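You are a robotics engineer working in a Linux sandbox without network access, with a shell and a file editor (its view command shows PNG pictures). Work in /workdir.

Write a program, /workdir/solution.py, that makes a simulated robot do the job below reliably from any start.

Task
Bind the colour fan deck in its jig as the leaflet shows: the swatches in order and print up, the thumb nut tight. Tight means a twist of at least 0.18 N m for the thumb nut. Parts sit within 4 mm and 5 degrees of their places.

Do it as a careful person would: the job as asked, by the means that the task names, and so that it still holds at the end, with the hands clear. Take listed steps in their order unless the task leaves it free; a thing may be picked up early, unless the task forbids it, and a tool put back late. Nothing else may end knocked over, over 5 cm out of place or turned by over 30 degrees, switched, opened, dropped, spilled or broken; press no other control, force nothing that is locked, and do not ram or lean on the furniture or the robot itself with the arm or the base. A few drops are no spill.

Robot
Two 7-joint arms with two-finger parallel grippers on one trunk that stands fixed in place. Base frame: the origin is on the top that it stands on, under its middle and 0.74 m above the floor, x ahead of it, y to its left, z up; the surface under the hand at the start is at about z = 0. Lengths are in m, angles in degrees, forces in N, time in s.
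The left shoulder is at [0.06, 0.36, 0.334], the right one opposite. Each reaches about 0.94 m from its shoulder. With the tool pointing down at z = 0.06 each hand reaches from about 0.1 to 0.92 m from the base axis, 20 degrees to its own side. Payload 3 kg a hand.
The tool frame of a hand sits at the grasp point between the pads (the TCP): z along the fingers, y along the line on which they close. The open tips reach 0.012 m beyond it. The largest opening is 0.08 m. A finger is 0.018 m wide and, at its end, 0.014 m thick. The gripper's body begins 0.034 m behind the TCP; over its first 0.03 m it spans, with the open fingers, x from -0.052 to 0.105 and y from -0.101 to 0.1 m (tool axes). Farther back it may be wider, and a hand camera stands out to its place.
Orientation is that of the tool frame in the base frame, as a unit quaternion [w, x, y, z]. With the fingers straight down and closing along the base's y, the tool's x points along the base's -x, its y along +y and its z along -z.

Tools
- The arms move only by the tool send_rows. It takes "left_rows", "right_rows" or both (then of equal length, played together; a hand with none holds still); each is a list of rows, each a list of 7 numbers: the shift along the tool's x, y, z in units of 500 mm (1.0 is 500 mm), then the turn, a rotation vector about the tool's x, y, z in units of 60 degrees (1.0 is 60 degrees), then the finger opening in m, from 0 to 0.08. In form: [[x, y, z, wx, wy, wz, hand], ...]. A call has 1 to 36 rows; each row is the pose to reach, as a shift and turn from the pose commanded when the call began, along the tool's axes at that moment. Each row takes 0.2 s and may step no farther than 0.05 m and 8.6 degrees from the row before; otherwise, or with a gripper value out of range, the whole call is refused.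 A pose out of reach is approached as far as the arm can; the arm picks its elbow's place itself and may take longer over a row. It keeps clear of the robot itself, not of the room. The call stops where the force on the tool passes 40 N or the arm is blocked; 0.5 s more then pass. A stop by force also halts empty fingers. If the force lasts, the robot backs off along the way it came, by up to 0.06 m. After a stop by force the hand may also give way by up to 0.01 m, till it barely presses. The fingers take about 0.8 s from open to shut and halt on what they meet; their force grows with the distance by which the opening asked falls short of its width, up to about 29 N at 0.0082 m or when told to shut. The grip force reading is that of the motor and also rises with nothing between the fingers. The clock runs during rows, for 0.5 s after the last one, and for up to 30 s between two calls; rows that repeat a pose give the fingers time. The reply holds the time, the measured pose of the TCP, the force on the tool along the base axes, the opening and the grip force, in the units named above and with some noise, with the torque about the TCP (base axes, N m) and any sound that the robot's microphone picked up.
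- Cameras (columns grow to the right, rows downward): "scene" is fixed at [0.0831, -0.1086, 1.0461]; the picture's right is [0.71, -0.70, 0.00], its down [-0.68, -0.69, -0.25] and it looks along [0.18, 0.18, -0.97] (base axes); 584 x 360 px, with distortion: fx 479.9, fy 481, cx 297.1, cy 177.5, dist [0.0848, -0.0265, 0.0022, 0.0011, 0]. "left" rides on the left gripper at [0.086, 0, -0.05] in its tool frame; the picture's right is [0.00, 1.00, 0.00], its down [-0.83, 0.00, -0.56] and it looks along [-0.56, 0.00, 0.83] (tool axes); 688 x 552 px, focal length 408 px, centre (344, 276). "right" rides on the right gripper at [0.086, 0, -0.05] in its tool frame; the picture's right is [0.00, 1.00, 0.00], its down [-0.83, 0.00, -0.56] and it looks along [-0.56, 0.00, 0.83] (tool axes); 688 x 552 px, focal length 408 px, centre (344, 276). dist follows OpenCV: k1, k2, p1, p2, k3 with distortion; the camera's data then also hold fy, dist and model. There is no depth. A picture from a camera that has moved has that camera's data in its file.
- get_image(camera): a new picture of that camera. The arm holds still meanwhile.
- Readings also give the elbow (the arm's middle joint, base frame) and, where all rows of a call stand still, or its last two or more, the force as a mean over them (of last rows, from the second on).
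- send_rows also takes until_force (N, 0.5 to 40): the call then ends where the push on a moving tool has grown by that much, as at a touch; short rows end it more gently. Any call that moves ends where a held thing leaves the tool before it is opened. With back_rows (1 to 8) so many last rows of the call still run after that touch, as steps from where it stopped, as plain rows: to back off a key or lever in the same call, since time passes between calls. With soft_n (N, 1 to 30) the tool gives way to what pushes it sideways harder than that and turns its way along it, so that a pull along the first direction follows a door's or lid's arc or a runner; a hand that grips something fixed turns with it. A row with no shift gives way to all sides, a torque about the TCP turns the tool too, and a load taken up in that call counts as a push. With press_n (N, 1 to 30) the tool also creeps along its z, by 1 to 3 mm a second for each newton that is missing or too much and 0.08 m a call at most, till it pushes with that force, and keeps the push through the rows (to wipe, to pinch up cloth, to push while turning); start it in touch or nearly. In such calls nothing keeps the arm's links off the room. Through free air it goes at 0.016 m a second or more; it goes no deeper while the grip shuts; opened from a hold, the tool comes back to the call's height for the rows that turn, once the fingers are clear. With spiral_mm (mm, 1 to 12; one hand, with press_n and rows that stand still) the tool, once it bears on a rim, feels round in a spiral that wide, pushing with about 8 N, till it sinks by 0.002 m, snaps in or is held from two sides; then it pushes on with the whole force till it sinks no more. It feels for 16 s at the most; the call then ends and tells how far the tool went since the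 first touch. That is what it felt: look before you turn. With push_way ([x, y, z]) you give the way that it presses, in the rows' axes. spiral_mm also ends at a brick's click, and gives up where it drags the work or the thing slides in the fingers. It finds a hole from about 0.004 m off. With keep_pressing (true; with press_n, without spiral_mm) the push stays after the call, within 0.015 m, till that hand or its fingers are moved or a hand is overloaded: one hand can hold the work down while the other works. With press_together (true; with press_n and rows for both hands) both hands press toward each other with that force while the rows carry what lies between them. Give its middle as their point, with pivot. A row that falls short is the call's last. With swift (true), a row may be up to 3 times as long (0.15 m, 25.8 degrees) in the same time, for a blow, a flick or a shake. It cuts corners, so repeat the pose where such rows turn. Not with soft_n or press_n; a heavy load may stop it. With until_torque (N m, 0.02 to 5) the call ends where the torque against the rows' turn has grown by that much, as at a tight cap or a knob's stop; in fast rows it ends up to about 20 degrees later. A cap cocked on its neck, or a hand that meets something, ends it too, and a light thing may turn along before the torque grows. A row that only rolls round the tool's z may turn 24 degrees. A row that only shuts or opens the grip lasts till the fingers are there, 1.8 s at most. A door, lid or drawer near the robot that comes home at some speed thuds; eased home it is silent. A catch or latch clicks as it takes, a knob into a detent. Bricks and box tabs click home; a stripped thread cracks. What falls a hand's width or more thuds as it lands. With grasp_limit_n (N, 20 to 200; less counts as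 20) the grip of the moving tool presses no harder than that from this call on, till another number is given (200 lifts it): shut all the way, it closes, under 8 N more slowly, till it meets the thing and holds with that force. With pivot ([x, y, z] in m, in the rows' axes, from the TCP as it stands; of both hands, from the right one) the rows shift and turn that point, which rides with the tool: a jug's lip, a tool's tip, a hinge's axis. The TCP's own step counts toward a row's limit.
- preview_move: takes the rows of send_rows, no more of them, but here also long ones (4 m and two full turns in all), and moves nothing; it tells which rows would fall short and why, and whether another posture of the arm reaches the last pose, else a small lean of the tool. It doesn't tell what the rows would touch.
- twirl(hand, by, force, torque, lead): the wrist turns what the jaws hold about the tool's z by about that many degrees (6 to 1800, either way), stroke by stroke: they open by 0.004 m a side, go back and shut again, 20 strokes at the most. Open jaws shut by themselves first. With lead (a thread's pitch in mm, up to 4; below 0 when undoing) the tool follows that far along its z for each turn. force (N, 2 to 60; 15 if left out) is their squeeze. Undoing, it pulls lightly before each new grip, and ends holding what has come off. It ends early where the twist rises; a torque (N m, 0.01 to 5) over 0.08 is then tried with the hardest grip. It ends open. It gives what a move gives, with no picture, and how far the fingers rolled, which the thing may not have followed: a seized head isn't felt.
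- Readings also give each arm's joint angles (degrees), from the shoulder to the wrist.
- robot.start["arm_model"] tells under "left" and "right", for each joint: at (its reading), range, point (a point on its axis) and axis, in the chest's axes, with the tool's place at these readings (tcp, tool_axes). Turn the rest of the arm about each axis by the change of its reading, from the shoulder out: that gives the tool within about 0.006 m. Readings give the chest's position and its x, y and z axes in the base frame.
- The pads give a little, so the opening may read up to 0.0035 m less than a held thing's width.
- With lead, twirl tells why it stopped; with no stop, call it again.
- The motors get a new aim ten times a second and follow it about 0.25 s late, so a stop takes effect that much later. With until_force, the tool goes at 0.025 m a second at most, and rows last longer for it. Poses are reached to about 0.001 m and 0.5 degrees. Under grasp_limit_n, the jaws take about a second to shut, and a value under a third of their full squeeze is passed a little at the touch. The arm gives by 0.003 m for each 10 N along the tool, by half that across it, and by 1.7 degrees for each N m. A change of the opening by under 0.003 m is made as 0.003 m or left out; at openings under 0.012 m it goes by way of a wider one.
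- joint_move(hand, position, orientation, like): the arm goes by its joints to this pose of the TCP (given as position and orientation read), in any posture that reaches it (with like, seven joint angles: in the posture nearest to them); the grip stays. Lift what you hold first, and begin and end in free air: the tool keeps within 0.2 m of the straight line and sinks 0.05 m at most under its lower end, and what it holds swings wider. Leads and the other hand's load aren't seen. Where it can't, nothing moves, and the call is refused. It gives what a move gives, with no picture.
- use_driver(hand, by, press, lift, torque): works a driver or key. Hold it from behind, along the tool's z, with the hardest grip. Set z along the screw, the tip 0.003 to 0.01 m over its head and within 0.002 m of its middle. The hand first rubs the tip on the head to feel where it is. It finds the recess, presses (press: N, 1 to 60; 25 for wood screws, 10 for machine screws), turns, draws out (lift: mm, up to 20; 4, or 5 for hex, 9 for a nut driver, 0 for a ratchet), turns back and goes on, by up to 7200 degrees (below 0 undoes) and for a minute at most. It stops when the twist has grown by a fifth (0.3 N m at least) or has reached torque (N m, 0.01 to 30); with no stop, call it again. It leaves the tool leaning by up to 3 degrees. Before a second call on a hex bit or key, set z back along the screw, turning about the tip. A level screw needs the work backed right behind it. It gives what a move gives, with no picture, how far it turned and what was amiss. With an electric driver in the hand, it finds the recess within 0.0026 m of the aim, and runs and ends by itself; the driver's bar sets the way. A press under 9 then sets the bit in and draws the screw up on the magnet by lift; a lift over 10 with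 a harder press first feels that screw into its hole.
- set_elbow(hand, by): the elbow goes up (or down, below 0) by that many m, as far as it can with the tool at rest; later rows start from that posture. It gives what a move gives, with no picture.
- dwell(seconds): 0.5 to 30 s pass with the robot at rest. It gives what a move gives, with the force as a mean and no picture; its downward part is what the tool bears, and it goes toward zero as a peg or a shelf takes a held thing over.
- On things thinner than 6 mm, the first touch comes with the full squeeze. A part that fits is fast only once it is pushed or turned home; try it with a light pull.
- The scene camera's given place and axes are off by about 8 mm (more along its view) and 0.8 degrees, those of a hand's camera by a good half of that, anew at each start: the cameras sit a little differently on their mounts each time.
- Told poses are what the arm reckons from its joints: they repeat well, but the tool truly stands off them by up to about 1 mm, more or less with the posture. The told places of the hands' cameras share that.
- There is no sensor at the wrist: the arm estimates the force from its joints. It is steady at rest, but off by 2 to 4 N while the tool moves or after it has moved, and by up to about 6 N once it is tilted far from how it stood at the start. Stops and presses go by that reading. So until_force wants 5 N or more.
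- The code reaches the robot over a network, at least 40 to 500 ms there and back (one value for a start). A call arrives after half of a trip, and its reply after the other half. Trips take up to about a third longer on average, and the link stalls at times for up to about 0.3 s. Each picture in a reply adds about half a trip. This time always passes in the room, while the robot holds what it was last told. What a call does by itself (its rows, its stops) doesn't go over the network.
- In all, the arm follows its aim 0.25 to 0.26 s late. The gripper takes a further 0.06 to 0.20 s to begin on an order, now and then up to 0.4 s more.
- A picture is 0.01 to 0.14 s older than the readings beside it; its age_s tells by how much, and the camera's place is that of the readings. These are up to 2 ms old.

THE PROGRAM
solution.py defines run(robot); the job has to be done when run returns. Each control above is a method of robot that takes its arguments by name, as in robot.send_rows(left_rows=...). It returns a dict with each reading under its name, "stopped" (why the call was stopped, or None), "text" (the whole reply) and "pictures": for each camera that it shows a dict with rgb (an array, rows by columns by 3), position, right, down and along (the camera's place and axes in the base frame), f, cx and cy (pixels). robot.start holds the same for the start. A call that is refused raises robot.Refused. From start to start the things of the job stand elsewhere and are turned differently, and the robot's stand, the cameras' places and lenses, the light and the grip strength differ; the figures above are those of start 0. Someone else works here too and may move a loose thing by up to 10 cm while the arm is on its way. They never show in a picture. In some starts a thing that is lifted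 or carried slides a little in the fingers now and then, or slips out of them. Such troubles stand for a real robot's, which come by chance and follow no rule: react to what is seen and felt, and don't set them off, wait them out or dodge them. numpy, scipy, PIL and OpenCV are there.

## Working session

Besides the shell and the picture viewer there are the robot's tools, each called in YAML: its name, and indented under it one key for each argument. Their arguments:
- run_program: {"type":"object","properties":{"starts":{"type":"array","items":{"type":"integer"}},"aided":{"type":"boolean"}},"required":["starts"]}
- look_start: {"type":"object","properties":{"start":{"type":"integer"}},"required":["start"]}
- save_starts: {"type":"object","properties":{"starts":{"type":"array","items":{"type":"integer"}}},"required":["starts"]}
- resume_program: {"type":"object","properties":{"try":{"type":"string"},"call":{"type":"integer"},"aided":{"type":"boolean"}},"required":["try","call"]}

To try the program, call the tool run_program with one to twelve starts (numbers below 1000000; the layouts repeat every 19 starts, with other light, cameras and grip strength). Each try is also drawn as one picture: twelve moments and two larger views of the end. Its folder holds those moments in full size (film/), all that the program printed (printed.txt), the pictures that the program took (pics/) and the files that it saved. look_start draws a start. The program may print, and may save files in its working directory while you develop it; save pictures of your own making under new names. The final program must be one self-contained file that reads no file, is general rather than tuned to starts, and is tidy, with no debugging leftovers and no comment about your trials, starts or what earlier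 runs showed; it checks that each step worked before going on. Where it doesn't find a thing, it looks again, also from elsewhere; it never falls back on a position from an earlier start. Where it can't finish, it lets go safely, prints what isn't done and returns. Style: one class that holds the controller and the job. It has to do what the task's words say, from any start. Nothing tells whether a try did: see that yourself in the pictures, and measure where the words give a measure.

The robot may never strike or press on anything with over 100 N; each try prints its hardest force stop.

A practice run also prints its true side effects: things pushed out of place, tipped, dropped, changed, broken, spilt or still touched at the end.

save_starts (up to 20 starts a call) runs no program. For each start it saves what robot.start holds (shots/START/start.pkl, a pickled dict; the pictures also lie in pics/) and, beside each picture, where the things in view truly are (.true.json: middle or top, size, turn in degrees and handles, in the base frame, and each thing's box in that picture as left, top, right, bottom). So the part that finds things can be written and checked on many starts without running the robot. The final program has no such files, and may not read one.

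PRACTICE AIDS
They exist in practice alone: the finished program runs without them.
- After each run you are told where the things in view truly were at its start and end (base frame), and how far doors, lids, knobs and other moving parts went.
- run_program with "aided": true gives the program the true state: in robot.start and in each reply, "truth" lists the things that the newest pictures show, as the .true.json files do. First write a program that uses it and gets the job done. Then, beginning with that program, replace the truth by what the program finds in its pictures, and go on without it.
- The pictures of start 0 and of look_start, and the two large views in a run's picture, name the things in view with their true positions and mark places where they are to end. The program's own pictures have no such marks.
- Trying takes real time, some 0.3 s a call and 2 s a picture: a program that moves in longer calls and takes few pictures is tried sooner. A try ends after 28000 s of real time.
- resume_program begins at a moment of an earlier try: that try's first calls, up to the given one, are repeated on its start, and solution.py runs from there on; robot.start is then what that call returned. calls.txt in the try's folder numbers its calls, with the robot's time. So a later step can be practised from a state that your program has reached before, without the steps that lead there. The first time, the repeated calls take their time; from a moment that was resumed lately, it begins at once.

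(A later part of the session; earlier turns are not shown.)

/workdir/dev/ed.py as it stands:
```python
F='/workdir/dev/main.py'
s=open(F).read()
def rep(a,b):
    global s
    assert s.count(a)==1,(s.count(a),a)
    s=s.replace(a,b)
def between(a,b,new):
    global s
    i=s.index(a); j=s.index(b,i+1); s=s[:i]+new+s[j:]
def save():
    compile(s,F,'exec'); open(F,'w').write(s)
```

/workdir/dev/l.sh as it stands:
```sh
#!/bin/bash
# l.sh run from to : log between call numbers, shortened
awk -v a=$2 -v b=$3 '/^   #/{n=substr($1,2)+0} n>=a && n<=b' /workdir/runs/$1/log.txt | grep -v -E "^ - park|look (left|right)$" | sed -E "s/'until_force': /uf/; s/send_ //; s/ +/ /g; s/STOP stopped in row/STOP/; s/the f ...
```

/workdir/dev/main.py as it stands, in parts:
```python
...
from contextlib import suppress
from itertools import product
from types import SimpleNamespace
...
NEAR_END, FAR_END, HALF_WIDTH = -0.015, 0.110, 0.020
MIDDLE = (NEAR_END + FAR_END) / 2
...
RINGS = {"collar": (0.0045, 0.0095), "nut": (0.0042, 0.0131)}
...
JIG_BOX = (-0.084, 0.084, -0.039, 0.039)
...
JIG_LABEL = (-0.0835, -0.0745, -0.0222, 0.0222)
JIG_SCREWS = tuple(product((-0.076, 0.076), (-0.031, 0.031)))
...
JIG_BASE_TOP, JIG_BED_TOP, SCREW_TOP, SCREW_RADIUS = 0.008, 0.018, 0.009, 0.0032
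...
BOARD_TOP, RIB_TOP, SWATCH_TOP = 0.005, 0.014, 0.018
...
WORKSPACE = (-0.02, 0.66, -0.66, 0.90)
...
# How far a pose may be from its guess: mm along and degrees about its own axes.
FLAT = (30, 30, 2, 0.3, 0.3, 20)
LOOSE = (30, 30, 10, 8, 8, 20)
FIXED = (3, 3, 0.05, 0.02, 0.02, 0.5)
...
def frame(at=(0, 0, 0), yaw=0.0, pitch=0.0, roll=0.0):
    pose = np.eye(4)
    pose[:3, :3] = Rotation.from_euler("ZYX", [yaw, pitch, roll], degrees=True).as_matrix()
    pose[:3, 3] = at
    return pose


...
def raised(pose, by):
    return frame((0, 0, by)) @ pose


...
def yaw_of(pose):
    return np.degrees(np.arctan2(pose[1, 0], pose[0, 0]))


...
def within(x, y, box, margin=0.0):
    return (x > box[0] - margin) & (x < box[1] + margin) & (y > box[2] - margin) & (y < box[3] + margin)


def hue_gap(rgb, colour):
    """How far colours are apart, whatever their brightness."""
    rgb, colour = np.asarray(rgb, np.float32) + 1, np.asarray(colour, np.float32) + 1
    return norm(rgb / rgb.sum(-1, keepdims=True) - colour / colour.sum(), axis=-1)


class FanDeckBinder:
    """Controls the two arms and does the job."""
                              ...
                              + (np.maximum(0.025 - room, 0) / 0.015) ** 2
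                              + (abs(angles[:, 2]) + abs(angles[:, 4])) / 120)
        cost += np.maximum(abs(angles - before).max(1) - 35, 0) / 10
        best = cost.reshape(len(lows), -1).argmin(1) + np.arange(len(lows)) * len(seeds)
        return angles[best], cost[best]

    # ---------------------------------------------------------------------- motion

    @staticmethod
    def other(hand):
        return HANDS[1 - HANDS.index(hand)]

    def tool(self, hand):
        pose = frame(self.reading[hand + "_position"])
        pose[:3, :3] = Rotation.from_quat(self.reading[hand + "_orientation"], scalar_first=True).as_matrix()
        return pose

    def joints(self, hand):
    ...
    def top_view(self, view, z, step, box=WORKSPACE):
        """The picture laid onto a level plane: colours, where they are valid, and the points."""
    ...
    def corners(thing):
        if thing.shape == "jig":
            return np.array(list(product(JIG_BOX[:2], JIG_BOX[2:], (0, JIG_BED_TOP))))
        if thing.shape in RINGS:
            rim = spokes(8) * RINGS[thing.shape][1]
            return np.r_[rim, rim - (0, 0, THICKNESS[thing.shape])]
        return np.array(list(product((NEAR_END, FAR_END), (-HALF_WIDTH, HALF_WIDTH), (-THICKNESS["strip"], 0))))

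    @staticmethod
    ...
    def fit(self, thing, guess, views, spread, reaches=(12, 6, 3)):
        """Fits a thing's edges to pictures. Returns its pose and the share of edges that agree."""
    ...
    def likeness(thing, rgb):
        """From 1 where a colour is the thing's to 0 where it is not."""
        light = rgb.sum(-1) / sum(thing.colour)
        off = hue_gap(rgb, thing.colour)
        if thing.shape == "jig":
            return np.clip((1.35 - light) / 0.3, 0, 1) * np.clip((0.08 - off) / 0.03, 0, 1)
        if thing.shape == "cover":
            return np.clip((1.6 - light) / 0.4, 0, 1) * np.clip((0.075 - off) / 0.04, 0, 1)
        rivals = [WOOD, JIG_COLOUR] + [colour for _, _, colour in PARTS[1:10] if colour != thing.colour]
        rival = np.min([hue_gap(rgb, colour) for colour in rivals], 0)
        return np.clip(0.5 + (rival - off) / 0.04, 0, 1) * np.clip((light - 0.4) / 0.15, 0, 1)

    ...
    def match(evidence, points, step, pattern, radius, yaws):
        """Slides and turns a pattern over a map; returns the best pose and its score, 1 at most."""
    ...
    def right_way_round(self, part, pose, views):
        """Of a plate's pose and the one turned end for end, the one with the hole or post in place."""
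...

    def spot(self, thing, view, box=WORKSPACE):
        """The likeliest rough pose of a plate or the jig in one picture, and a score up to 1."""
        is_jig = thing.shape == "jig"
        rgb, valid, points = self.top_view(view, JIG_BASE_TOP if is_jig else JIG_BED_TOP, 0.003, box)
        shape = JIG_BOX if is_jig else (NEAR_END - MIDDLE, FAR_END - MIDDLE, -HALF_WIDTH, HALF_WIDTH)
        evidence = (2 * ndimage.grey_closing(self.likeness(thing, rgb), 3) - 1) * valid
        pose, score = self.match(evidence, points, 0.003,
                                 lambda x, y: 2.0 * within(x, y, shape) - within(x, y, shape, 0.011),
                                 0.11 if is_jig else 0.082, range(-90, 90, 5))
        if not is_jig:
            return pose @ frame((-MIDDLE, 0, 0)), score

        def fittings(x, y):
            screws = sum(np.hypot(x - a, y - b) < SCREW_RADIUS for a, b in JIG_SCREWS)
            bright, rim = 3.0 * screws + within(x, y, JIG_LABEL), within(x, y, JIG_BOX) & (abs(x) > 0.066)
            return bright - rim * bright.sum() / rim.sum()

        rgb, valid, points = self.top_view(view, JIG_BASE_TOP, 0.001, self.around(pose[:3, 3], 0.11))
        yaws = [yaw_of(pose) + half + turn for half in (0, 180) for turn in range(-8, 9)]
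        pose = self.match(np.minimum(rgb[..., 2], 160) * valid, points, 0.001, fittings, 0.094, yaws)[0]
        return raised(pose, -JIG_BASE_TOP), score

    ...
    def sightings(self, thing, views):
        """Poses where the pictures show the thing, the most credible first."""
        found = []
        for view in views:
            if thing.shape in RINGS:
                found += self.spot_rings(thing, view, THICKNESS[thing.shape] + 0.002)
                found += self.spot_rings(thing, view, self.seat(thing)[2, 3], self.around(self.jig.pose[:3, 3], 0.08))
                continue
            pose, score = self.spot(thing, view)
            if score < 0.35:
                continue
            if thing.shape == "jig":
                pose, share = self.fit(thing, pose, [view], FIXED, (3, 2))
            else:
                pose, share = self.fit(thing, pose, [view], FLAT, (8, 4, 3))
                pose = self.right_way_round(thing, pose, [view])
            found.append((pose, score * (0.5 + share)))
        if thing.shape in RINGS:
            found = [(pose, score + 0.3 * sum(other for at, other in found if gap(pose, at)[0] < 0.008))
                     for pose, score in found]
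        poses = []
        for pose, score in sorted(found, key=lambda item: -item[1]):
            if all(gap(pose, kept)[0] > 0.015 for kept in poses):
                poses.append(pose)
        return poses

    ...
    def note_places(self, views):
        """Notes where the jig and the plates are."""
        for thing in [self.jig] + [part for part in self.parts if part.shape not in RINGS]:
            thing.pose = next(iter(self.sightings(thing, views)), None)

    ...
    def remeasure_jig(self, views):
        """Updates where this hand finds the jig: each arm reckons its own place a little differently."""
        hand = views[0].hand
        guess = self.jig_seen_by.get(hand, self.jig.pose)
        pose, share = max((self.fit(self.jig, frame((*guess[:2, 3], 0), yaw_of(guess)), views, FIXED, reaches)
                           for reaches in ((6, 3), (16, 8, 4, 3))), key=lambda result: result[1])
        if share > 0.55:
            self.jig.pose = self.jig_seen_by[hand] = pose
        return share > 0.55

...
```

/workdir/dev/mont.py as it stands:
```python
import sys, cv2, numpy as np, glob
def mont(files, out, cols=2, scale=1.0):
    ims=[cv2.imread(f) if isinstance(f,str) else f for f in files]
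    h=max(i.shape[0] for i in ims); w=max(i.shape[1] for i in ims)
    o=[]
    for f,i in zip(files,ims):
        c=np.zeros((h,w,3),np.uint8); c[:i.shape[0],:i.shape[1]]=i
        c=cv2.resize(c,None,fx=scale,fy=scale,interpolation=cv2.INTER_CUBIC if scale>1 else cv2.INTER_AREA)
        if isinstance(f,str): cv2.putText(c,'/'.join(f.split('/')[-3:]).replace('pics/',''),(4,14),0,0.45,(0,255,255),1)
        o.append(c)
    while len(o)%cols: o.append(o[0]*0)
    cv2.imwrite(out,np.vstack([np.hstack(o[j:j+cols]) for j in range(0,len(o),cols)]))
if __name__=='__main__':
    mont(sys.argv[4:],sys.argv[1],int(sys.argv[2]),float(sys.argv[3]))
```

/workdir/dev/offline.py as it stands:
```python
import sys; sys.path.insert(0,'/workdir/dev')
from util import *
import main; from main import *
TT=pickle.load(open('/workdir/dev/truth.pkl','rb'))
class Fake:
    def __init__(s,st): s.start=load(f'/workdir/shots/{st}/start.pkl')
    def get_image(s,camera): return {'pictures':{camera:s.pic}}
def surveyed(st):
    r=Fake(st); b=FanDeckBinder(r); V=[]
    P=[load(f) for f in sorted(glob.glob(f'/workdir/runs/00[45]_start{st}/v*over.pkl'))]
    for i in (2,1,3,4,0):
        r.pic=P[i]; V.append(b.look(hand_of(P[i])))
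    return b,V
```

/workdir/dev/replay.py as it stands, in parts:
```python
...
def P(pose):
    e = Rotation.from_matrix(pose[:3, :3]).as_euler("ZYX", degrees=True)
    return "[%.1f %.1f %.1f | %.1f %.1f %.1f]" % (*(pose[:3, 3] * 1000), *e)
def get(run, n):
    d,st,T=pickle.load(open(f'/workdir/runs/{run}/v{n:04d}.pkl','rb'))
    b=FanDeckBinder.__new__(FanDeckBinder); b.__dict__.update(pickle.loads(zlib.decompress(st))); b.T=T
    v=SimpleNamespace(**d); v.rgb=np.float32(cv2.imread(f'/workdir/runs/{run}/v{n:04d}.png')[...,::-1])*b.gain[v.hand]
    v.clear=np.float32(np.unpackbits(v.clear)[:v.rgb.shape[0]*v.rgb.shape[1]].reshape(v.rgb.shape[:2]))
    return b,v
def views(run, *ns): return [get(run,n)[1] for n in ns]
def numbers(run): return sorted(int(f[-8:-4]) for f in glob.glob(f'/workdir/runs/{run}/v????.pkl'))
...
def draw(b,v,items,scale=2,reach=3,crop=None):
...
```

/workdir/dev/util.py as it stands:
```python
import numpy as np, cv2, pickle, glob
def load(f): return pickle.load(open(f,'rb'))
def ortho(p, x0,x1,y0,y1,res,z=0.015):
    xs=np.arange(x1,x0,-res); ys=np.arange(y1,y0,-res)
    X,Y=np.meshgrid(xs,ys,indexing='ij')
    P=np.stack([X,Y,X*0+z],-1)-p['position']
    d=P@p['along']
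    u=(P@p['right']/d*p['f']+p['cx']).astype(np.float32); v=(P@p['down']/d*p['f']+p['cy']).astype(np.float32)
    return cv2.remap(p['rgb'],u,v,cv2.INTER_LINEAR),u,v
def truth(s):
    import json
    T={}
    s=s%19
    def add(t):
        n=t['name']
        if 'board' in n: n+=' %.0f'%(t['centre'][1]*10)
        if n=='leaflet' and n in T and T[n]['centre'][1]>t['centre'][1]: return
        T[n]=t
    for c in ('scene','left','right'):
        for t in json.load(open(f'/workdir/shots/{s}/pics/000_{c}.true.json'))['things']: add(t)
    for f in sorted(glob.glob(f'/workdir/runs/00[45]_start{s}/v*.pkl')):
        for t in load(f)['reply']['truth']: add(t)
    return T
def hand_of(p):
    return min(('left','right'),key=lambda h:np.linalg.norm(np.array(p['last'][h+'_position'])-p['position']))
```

View /tmp/a.png

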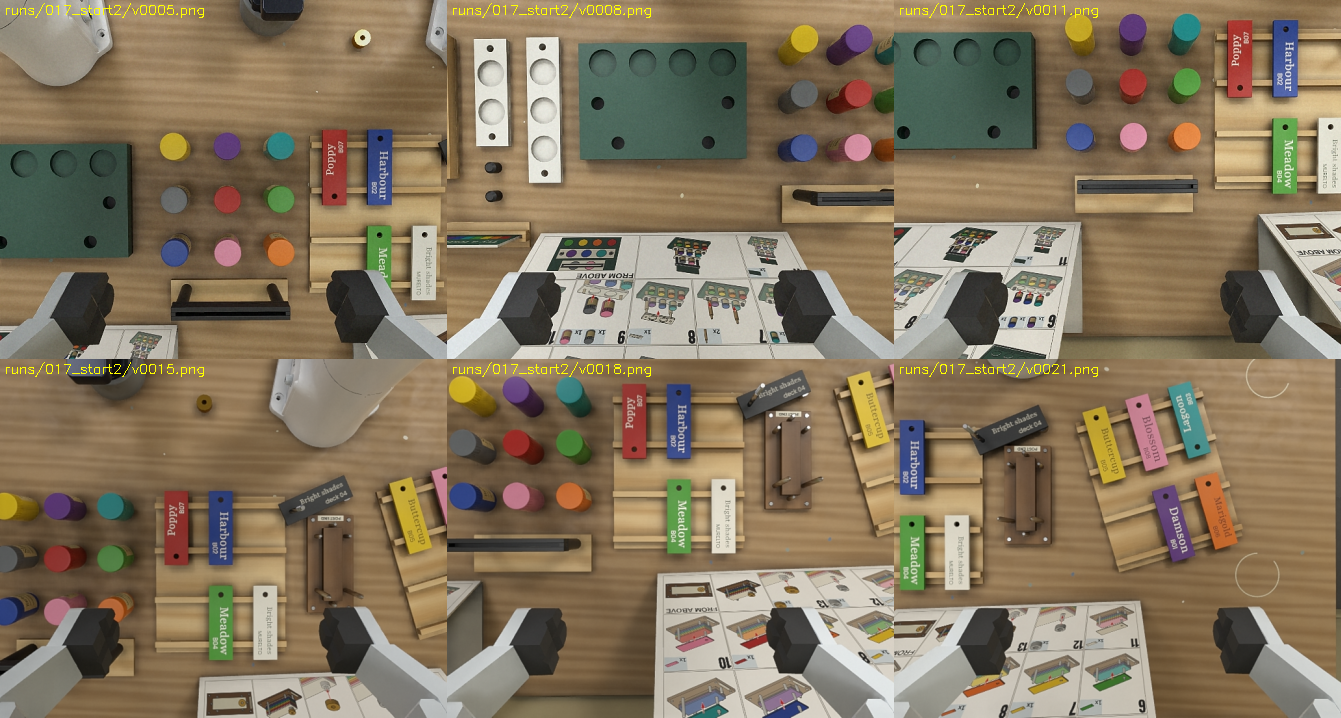

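```bash
cd /workdir/dev; python3 - <<'EOF'
from ed import *
rep("np.clip((1.35 - light) / 0.3, 0, 1) * np.clip((0.08 - off) / 0.03, 0, 1)","np.clip((1.5 - light) / 0.3, 0, 1) * np.clip((0.08 - off) / 0.03, 0, 1)")
rep('''            if score < 0.35:
                continue
            if thing.shape == "jig":
                pose, share = self.fit(thing, pose, [view], FIXED, (3, 2))
            else:
                pose, share = self.fit(thing, pose, [view], FLAT, (8, 4, 3))
                pose = self.right_way_round(thing, pose, [view])
            found.append((pose, score * (0.5 + share)))
''','''            if thing.shape == "jig":
                pose, share = self.fit(thing, pose, [view], FIXED, (3, 2))
                found += [(pose, share + score)] * (share > 0.6)
            elif score > 0.35:
                pose, share = self.fit(thing, pose, [view], FLAT, (8, 4, 3))
                found.append((self.right_way_round(thing, pose, [view]), score * (0.5 + share)))
''')
rep("found += [(pose, share + score)] * (share > 0.6)","if share > 0.6:\n                    found.append((pose, share + score))")
rep("FLAT = (30, 30, 2, 0.3, 0.3, 20)","FLAT = (30, 30, 0.1, 0.1, 0.1, 20)")
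save()
EOF
cat > t_jig.py <<'EOF'
from replay import *
from offline import *
def show(b,V,st):
    j=np.array(TT[st]['sign arch']['centre'][:2])+(-0.144,0.439); out=[]
    for v in V:
        pose,score=b.spot(b.jig,v); p,sh=b.fit(b.jig,pose,[v],FIXED,(3,2))
        out.append('%s%.2f/%.2f'%('+' if norm(p[:2,3]-j)<.015 and abs(yaw_of(p))<5 else '-',score,sh))
    print(st,*out)
for st in (1,2,3,4):
    run='017_start%d'%st
    N=numbers(run); b=get(run,N[5])[0]; V=views(run,*N[:6]); show(b,V,st)
for st in range(19):
    b,V=surveyed(st); show(b,V,st)
EOF
python3 t_jig.py
```

```text
1 +0.69/0.81 -0.27/0.12 +0.73/0.81 +0.62/1.00 +0.67/0.90 -0.18/0.00
2 -0.52/0.11 -0.38/0.16 -0.24/0.17 +0.53/0.83 -0.31/0.16 +0.64/0.90
3 +0.59/0.94 +0.65/0.80 +0.76/0.92 +0.58/0.88 +0.51/0.88 -0.27/0.00
4 +0.62/0.76 +0.67/0.79 +0.69/0.71 +0.56/0.93 +0.60/0.95 -0.19/0.25
0 +0.60/1.00 +0.64/0.81 +0.66/0.96 +0.62/0.93 -0.10/0.00
1 +0.68/0.80 -0.14/0.19 -0.65/0.14 +0.68/0.90 -0.30/0.00
2 -0.33/0.17 -0.65/0.00 +0.48/0.85 -0.42/0.17 +0.69/0.88
3 +0.72/0.92 +0.58/0.81 +0.62/0.99 +0.45/0.92 -0.16/0.00
4 -0.63/0.21 +0.67/0.79 +0.66/0.93 +0.68/0.89 -0.21/0.26
5 +0.72/0.61 -0.65/0.09 -0.50/0.23 -0.39/0.21 -0.10/0.00
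6 +0.64/0.91 -0.58/0.28 +0.64/0.97 +0.64/0.99 -0.16/0.00
7 +0.60/1.00 +0.58/0.90 +0.62/0.92 +0.50/0.81 -0.15/0.00
8 +0.73/0.99 -0.22/0.34 +0.69/0.88 +0.61/0.88 -0.13/0.00
9 +0.67/1.00 +0.61/0.90 +0.69/0.89 +0.66/0.74 -0.26/0.00
10 +0.67/0.91 +0.59/0.90 +0.67/1.00 +0.31/0.99 -0.33/0.00
11 +0.64/1.00 +0.66/0.88 +0.64/1.00 +0.63/0.96 -0.19/0.00
12 +0.65/1.00 +0.60/0.88 +0.63/0.84 +0.65/0.79 -0.22/0.00
13 +0.62/0.98 +0.60/0.88 +0.63/1.00 +0.66/0.97 -0.11/0.00
14 +0.63/0.79 +0.66/0.74 +0.65/1.00 +0.58/0.91 -0.11/0.00
15 +0.62/0.94 -0.68/0.12 +0.62/0.99 +0.61/0.96 -0.23/0.25
16 +0.67/0.93 +0.36/0.92 +0.71/0.87 +0.72/0.94 -0.11/0.00
17 +0.66/0.64 +0.67/0.76 +0.67/0.88 +0.63/0.84 -0.32/0.00
18 +0.63/0.66 +0.52/0.64 +0.66/0.63 +0.37/0.59 -0.12/0.00
```

```bash
cd /workdir/dev; python3 - <<'EOF'
from ed import *
between('''    def spot(self''','''    @staticmethod
    def around''','''    def blobs(self, thing, view, z, shape, box=WORKSPACE):
        """Poses and scores (up to 1) of rectangles in the thing's colour, the likeliest first."""
        rgb, valid, points = self.top_view(view, z, 0.003, box)
        evidence = (2 * ndimage.grey_closing(self.likeness(thing, rgb), 3) - 1) * valid
        while True:
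            pose, score = self.match(evidence, points, 0.003,
                                     lambda x, y: 2.0 * within(x, y, shape) - within(x, y, shape, 0.011),
                                     np.hypot(shape[1], shape[3]) + 0.017, range(-90, 90, 5))
            yield pose, score
            evidence[norm(points - pose[:3, 3], axis=2) < 0.04] = -1

    def spot(self, part, view, box=WORKSPACE):
        """The likeliest rough pose of a plate in one picture, and its score."""
        shape = (NEAR_END - MIDDLE, FAR_END - MIDDLE, -HALF_WIDTH, HALF_WIDTH)
        pose, score = next(self.blobs(part, view, SWATCH_TOP, shape, box))
        return pose @ frame((-MIDDLE, 0, 0)), score

    def spot_jig(self, view):
        """Poses, with scores, of the dark boards that have the jig's screws and label."""
        def fittings(x, y):
            screws = sum(np.hypot(x - a, y - b) < SCREW_RADIUS for a, b in JIG_SCREWS)
            bright, rim = 3.0 * screws + within(x, y, JIG_LABEL), within(x, y, JIG_BOX) & (abs(x) > 0.066)
            return bright - rim * bright.sum() / rim.sum()

        for pose, score in islice(self.blobs(self.jig, view, JIG_BASE_TOP, JIG_BOX), 3):
            if score < 0.25:
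                return
            rgb, valid, points = self.top_view(view, JIG_BASE_TOP, 0.001, self.around(pose[:3, 3], 0.12))
            yaws = [yaw_of(pose) + half + turn for half in (0, 180) for turn in range(-8, 9)]
            pose = self.match(np.minimum(rgb[..., 2], 160) * valid, points, 0.001, fittings, 0.094, yaws)[0]
            pose, share = self.fit(self.jig, raised(pose, -JIG_BASE_TOP), [view], (5, 5, 5, 0.1, 0.1, 1), (3, 2))
            if share > 0.6:
                yield frame((*pose[:2, 3], 0), yaw_of(pose)), share + score

''')
between('''            pose, score = self.spot(thing, view)
            if thing.shape == "jig":''','''        if thing.shape in RINGS:
            found = [(pose, score + 0.3''','''            elif thing.shape == "jig":
                found += self.spot_jig(view)
            else:
                pose, score = self.spot(thing, view)
                if score > 0.35:
                    pose, share = self.fit(thing, pose, [view], FLAT, (8, 4, 3))
                    found.append((self.right_way_round(thing, pose, [view]), score * (0.5 + share)))
''')
rep('''0.08))
                continue
''','''0.08))
''')
rep("from itertools import product","from itertools import islice, product")
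save()
EOF
sed -i "s/^        pose,score=b.spot(b.jig,v).*/        F=list(b.spot_jig(v)); out.append('|')/; s/^        out.append('%s%.2f.*/        out+=['%s%.2f'%('+' if norm(p[:2,3]-j)<.015 and abs(yaw_of(p))<5 else '-',s) for p,s in F]/" t_jig.py; time python3 t_jig.py
```

```text
1 | +1.66 | | +1.64 +1.18 | +1.62 | +1.63 |
2 | | | | +1.39 | | +1.57
3 | +1.53 | +1.46 | +1.70 | +1.46 | +1.39 |
4 | +1.56 | +1.52 | +1.59 | +1.51 | +1.56 |
0 | +1.58 | +1.46 | +1.61 | +1.58 |
1 | +1.68 | | | +1.65 |
2 | | | +1.44 | | +1.63
3 | +1.65 | +1.37 | +1.62 | +1.37 |
4 | | +1.56 | +1.60 | +1.58 |
5 | | | | |
6 | +1.62 +1.43 | | +1.63 | +1.62 |
7 | +1.60 | +1.49 | +1.62 | +1.45 |
8 | +1.72 | | +1.69 | +1.59 |
9 | +1.67 | +1.53 | +1.69 | +1.62 |
10 | +1.67 | +1.50 | +1.67 | +1.30 |
11 | +1.63 +1.42 | +1.53 | +1.64 | +1.62 |
12 | +1.65 | +1.50 | +1.63 | +1.61 |
13 | +1.60 +1.48 | +1.50 +1.27 | +1.63 | +1.64 |
14 | +1.63 +1.39 | +1.52 | +1.65 | +1.55 |
15 | +1.62 | | +1.62 | +1.58 |
16 | +1.67 | +1.27 | +1.67 | +1.68 |
17 | +1.31 | +1.48 +1.23 | +1.67 | +1.59 |
18 | +1.45 | +1.26 | +1.48 | +1.16 |
real	1m10.571s
user	1m10.496s
sys	0m0.258s
```

```bash
cd /workdir/dev; python3 -c "
from replay import *
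from offline import *
b,V=surveyed(5); ims=[]
for v in V[:4]:
    ims.append(np.uint8(v.rgb.clip(0,255))[...,::-1])
    print([(P(p),round(float(s),2)) for p,s in islice(b.blobs(b.jig,v,.008,JIG_BOX),3)])
cv2.imwrite('/tmp/a.png',np.vstack([np.hstack(ims[:2]),np.hstack(ims[2:])]))"
```

```text
[('[343.0 -126.0 8.0 | 5.0 0.0 0.0]', 0.72), ('[451.0 42.0 8.0 | -30.0 0.0 0.0]', 0.37), ('[379.0 36.0 8.0 | 85.0 0.0 0.0]', 0.38)]
[('[343.0 -135.0 8.0 | 5.0 0.0 0.0]', 0.65), ('[322.0 -651.0 8.0 | 0.0 0.0 0.0]', 0.27), ('[490.0 24.0 8.0 | -90.0 0.0 0.0]', 0.23)]
[('[346.0 -114.0 8.0 | 0.0 0.0 0.0]', 0.5), ('[568.0 18.0 8.0 | 20.0 0.0 0.0]', 0.19), ('[286.0 -150.0 8.0 | -90.0 0.0 0.0]', 0.16)]
[('[616.0 54.0 8.0 | 0.0 0.0 0.0]', 0.39), ('[343.0 -123.0 8.0 | 0.0 0.0 0.0]', 0.26), ('[655.0 -225.0 8.0 | -60.0 0.0 0.0]', 0.09)]
```

View /tmp/a.png

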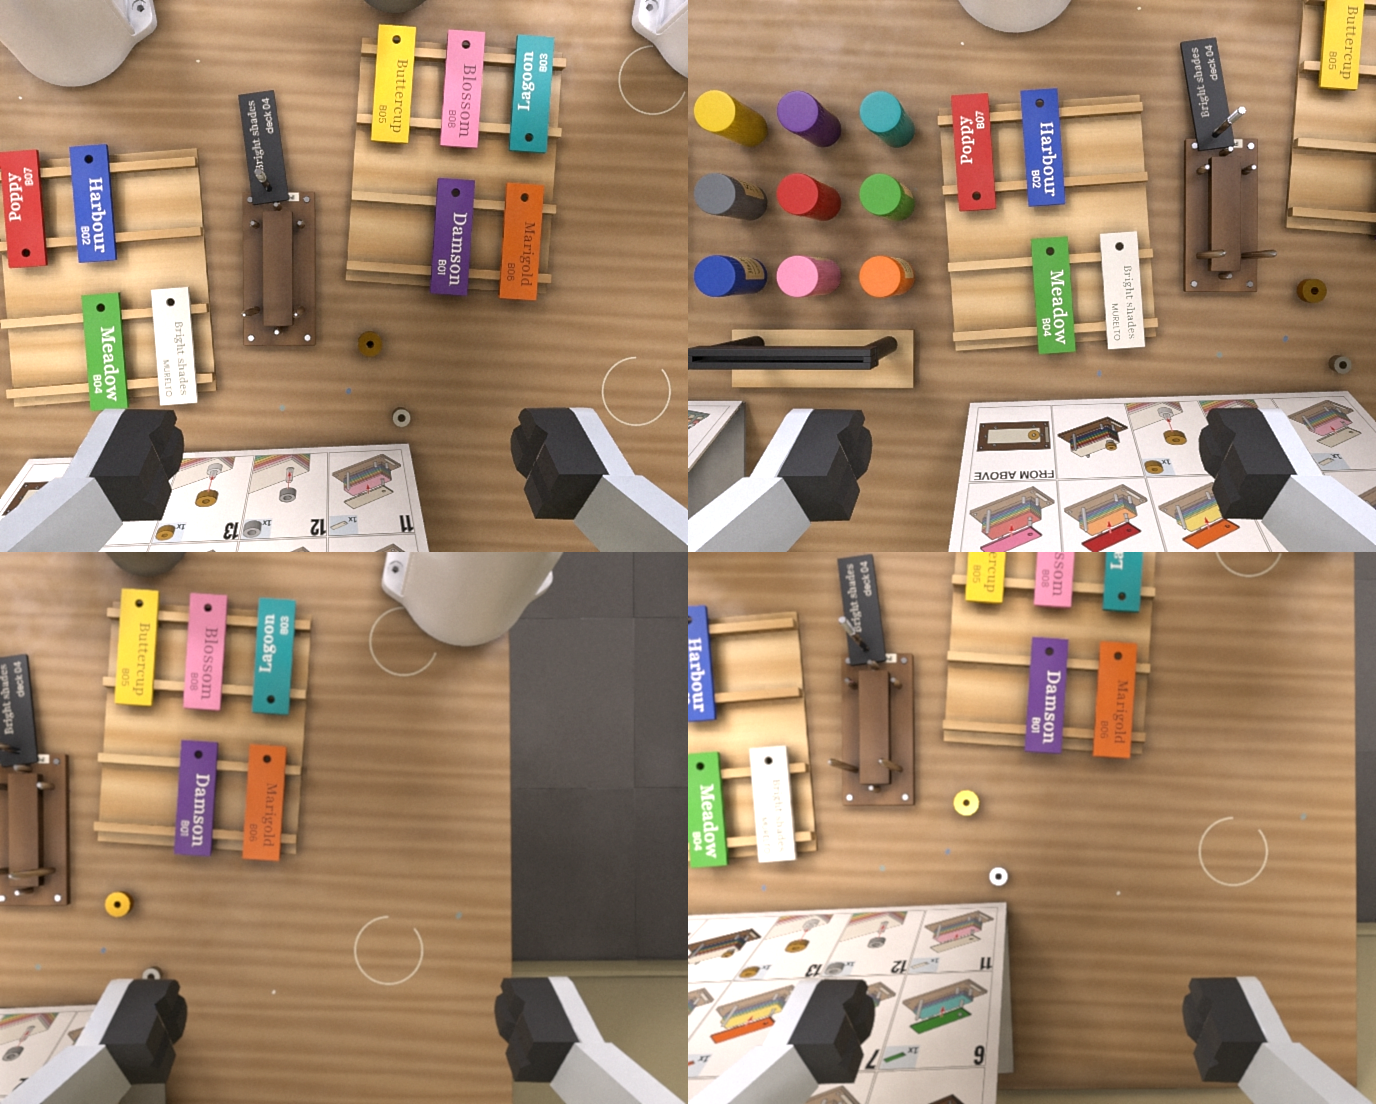

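```bash
cd /workdir/dev; python3 - <<'EOF'
from ed import *
rep('''            pose, share = self.fit(self.jig, raised(pose, -JIG_BASE_TOP), [view], (5, 5, 5, 0.1, 0.1, 1), (3, 2))
''','''            pose, share = best_of(self.fit(self.jig, pose @ frame((0, 0, -JIG_BASE_TOP), half), [view],
                                           (5, 5, 5, 0.1, 0.1, 1), (3, 2)) for half in (0, 180))
''')
rep('''def hue_gap(''','''def best_of(scored):
    return max(scored, key=lambda item: item[1])


def hue_gap(''')
rep('''max((self.fit(self.jig, frame((*guess[:2, 3], 0), yaw_of(guess)), views, FIXED, reaches)
                           for reaches in ((6, 3), (16, 8, 4, 3))), key=lambda result: result[1])''','''best_of(self.fit(self.jig, frame((*guess[:2, 3], 0), yaw_of(guess)), views, FIXED, reaches)
                              for reaches in ((6, 3), (16, 8, 4, 3)))''')
rep('''        """Notes where the jig and the plates are."""
        for thing in [self.jig] + [part for part in self.parts if part.shape not in RINGS]:''','''        """Notes where the plates and the jig are; the back cover may hide some of the jig."""
        for thing in [part for part in self.parts if part.shape not in RINGS] + [self.jig]:''')
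save()
EOF
sed -i "s/^    for v in V:/    b.parts[0].pose=b.sightings(b.parts[0],V)[0]\n    for v in V:/" t_jig.py; time python3 t_jig.py; ./l.sh 017_start3 55 110 170 | grep -E "cover|SETB|grasp"
```

```text
1 | +1.66 | | +1.64 +1.18 | +1.62 | +1.62 |
2 | | | | +1.38 | | +1.57
3 | +1.59 | +1.53 | +1.74 | +1.58 | +1.48 |
4 | +1.62 | +1.55 | +1.66 | +1.56 | +1.57 |
0 | +1.60 | +1.55 | +1.66 | +1.59 |
1 | +1.68 | | | +1.65 |
2 | | | +1.44 | | +1.63
3 | +1.71 | +1.46 | +1.62 | +1.41 |
4 | | +1.57 | +1.65 | +1.61 |
5 | | | | |
6 | +1.62 +1.43 | | +1.63 | +1.62 |
7 | +1.60 | +1.49 | +1.62 | +1.44 |
8 | +1.71 | | +1.69 | +1.59 |
9 | +1.67 | +1.53 | +1.69 | +1.62 |
10 | +1.67 | +1.50 | +1.67 | +1.30 |
11 | +1.63 +1.42 | +1.53 | +1.64 | +1.62 |
12 | +1.65 | +1.50 | +1.63 | +1.61 |
13 | +1.60 +1.48 | +1.50 +1.27 | +1.63 | +1.64 |
14 | +1.63 +1.39 | +1.52 | +1.65 | +1.55 |
15 | +1.62 | | +1.62 | +1.58 |
16 | +1.67 | +1.27 | +1.67 | +1.68 |
17 | +1.32 | +1.48 +1.23 | +1.65 | +1.58 |
18 | +1.60 | +1.37 | +1.63 | +1.34 |
 fit back cover v[4] [365.6 -181.5 14.5 | -0.2 0.2 0.0] share 0.75 moved 5.8 mm 0.3 deg T [ -0.9 5.3 -22.7]
 fit back cover v[7] [367.3 -183.9 15.6 | 2.2 0.0 0.0] share 0.77 moved 2.6 mm 2.2 deg T [ 0.7 5. -21.4]
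 fit back cover v[10] [367.1 -181.9 15.5 | 0.2 0.0 0.0] share 0.73 moved 3.2 mm 0.2 deg T [ 0.6 5.3 -21.5]
 fit back cover v[14] [365.9 -185.0 15.9 | 1.2 0.2 0.0] share 0.86 moved 8.4 mm 1.2 deg T [ -0.6 2.9 -21.2]
 fit back cover v[17] [367.1 -175.4 15.5 | -0.2 -0.0 -0.0] share 0.60 moved 5.1 mm 0.2 deg T [ 0.6 11.4 -21.4]
 fit back cover v[20] [417.2 439.7 18.6 | -0.2 -0.0 -0.0] share 0.38 moved 1.9 mm 0.2 deg T [ 50.7 626.5 -18.4]
 fit front cover v[4] [400.8 -241.4 18.0 | -0.1 -0.0 0.0] share 0.94 moved 3.6 mm 0.1 deg T [ 1.3 -1.5 0.1]
 fit front cover v[7] [400.2 -241.1 18.9 | 0.2 -0.0 -0.1] share 1.00 moved 3.0 mm 0.2 deg T [ 0.7 -0.9 0.9]
 fit front cover v[10] [399.9 -240.9 19.1 | -0.0 -0.0 0.1] share 1.00 moved 2.5 mm 0.1 deg T [ 0.4 -0.9 1.1]
 fit front cover v[14] [544.6 101.0 17.2 | -90.2 0.0 -0.0] share 0.49 moved 7.5 mm 0.2 deg T [ 97.5 293.5 -0.8]
 fit front cover v[17] [542.1 96.1 18.0 | 0.0 0.0 0.0] share 0.47 moved 3.6 mm 0.0 deg T [142.6 336.1 0. ]
 fit front cover v[20] [122.5 407.1 18.0 | -94.3 0.0 0.0] share 0.20 moved 3.7 mm 4.3 deg T [-328. 599.7 -0. ]
== install back cover call 63 clock 122.5 real 117 cpu 23
 - inspect back cover call 63
 fit back cover v[69, 72] [366.4 -182.1 14.6 | 1.7 2.5 13.4] share 0.67 moved 3.6 mm 13.7 deg T [ -0.2 6.7 -24.4]
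 fit back cover v[69, 72] [366.4 -182.1 14.7 | 1.6 2.5 13.4] share 0.68 moved 3.5 mm 3.3 deg T [ -0.2 6.6 -24.4]
 fit back cover v[69, 72] [366.4 -182.1 14.9 | 1.4 2.5 12.5] share 0.68 moved 3.2 mm 24.6 deg T [ -0.3 6.5 -24.2]
 fit back cover v[69, 72] [366.4 -182.1 14.9 | 1.5 2.6 13.1] share 0.68 moved 13.0 mm 16.0 deg T [ -0.3 6.6 -24.2]
 fit back cover v[69, 72] [366.4 -182.1 14.7 | 1.5 2.5 13.0] share 0.67 moved 6.6 mm 19.6 deg T [ -0.3 6.6 -24.3]
 grasp left [0.0 0.0 50.0 | -0.0 0.0 180.0] slot None
 - grip left back cover call 77
 fit back cover v[79] [458.3 -179.8 17.8 | -177.3 -4.1 -14.1] share 0.64 moved 7.9 mm 2.1 deg T [ -3.2 5.5 -15.7]
 fit back cover v[81] [454.3 -184.3 19.6 | -179.8 -3.2 -13.2] share 0.62 moved 6.3 mm 2.8 deg T [ -7.2 3. -14.7]
 fit back cover v[79, 81] [463.0 -177.2 7.8 | -177.7 -1.6 -15.4] share 0.76 moved 11.4 mm 2.9 deg T [ 1.5 8.4 -27.9]
 fit back cover v[84] [449.2 -183.8 19.7 | 179.8 2.5 -14.8] share 0.85 moved 19.4 mm 4.8 deg T [-12.1 3.9 -19.2]
SETBACK in grip the back cover is no longer where it was
 - search back cover call 85
 fit back cover v[90] [367.3 -183.0 17.0 | 0.3 -0.0 0.0] share 0.71 moved 3.2 mm 0.3 deg T [ 0.8 4.2 -20. ]
 - inspect back cover call 90
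 fit back cover v[93, 96] [366.5 -182.2 14.4 | 1.8 2.5 14.6] share 0.65 moved 4.6 mm 14.9 deg T [ -0.1 6.7 -24.6]
 fit back cover v[93, 96] [366.5 -182.2 14.7 | 1.6 2.6 14.1] share 0.67 moved 4.4 mm 3.7 deg T [ -0.2 6.6 -24.4]
 fit back cover v[93, 96] [366.5 -182.2 14.9 | 1.4 2.7 12.9] share 0.68 moved 4.2 mm 25.1 deg T [ -0.2 6.4 -24.3]
 fit back cover v[93, 96] [366.5 -182.2 14.8 | 1.7 2.7 13.8] share 0.66 moved 13.3 mm 16.6 deg T [ -0.2 6.6 -24.4]
 fit back cover v[93, 96] [366.5 -182.2 14.5 | 1.7 2.5 13.8] share 0.65 moved 6.7 mm 20.2 deg T [ -0.2 6.6 -24.5]
 grasp left [0.0 0.0 50.0 | 180.0 -20.0 180.0] slot None
 - grip left back cover call 101
 fit back cover v[103] [458.8 -177.3 7.3 | -177.9 0.4 -14.1] share 0.91 moved 4.8 mm 3.3 deg T [ -2.7 8.4 -29.9]
 fit back cover v[105] [459.7 -178.2 8.7 | -178.5 0.3 -15.6] share 0.88 moved 1.9 mm 1.7 deg T [ -1.8 8.1 -28.5]
 fit back cover v[103, 105] [459.3 -177.8 7.8 | -178.2 0.1 -15.5] share 0.86 moved 0.9 mm 1.4 deg T [ -2.2 8.2 -29.2]
 fit back cover v[108] [459.4 -178.5 8.7 | -178.5 -0.1 -16.0] share 0.78 moved 1.2 mm 0.6 deg T [ -2.1 7.7 -28.1]
 fit back cover v[103, 105, 108] [459.5 -178.3 8.9 | -178.5 0.5 -16.0] share 0.82 moved 1.2 mm 0.7 deg T [ -2. 8. -28.5]
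real	1m23.418s
user	1m23.444s
sys	0m0.238s
```

```bash
cd /workdir/dev; python3 -c "
from replay import *
from offline import *
b,V=surveyed(5); ims=[]
b.parts[0].pose=b.sightings(b.parts[0],V)[0]; print(P(b.parts[0].pose))
old=FanDeckBinder.fit
def f(s,t,g,v,*a):
    o=old(s,t,g,v,*a); print(P(g),P(o[0]),round(o[1],2)); return o
FanDeckBinder.fit=f
for v in V[:2]: list(b.spot_jig(v))
for n in (69,72):
    b,v=get('017_start3',n); ims.append(draw(b,v,[(b.parts[0],frame((.3664,-.1821,.0146),1.7,2.5,13.4))],2,6,330))
cv2.imwrite('/tmp/a.png',np.hstack(ims))"
```

```text
[250.2 -140.7 18.0 | -172.5 0.0 -0.0]
[424.0 -200.0 0.0 | 10.0 0.0 0.0] [422.3 -202.1 0.7 | 9.7 -0.0 0.0] 0.15
[424.0 -200.0 0.0 | -170.0 0.0 0.0] [423.3 -200.7 -2.5 | -170.2 -0.0 -0.0] 0.2
[452.0 -76.0 0.0 | -22.0 0.0 0.0] [453.5 -74.2 -2.9 | -22.7 0.0 -0.0] 0.2
[452.0 -76.0 0.0 | 158.0 0.0 0.0] [449.5 -75.2 -1.2 | 157.0 -0.0 -0.0] 0.15
[305.0 147.0 0.0 | 80.0 0.0 0.0] [305.0 147.0 0.0 | 80.0 0.0 0.0] 0.0
[305.0 147.0 0.0 | -100.0 0.0 0.0] [305.0 147.0 0.0 | -100.0 0.0 0.0] 0.0
[430.0 -209.0 0.0 | 10.0 0.0 0.0] [430.5 -207.6 -1.7 | 10.3 -0.0 0.0] 0.18
[430.0 -209.0 0.0 | -170.0 0.0 0.0] [429.7 -209.0 3.6 | -169.3 0.0 0.0] 0.14
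[309.0 -673.0 0.0 | 172.0 0.0 0.0] [307.1 -675.0 -0.9 | 171.9 -0.0 -0.0] 0.29
[309.0 -673.0 0.0 | -8.0 0.0 0.0] [309.0 -673.0 0.0 | -8.0 0.0 0.0] 0.0
```

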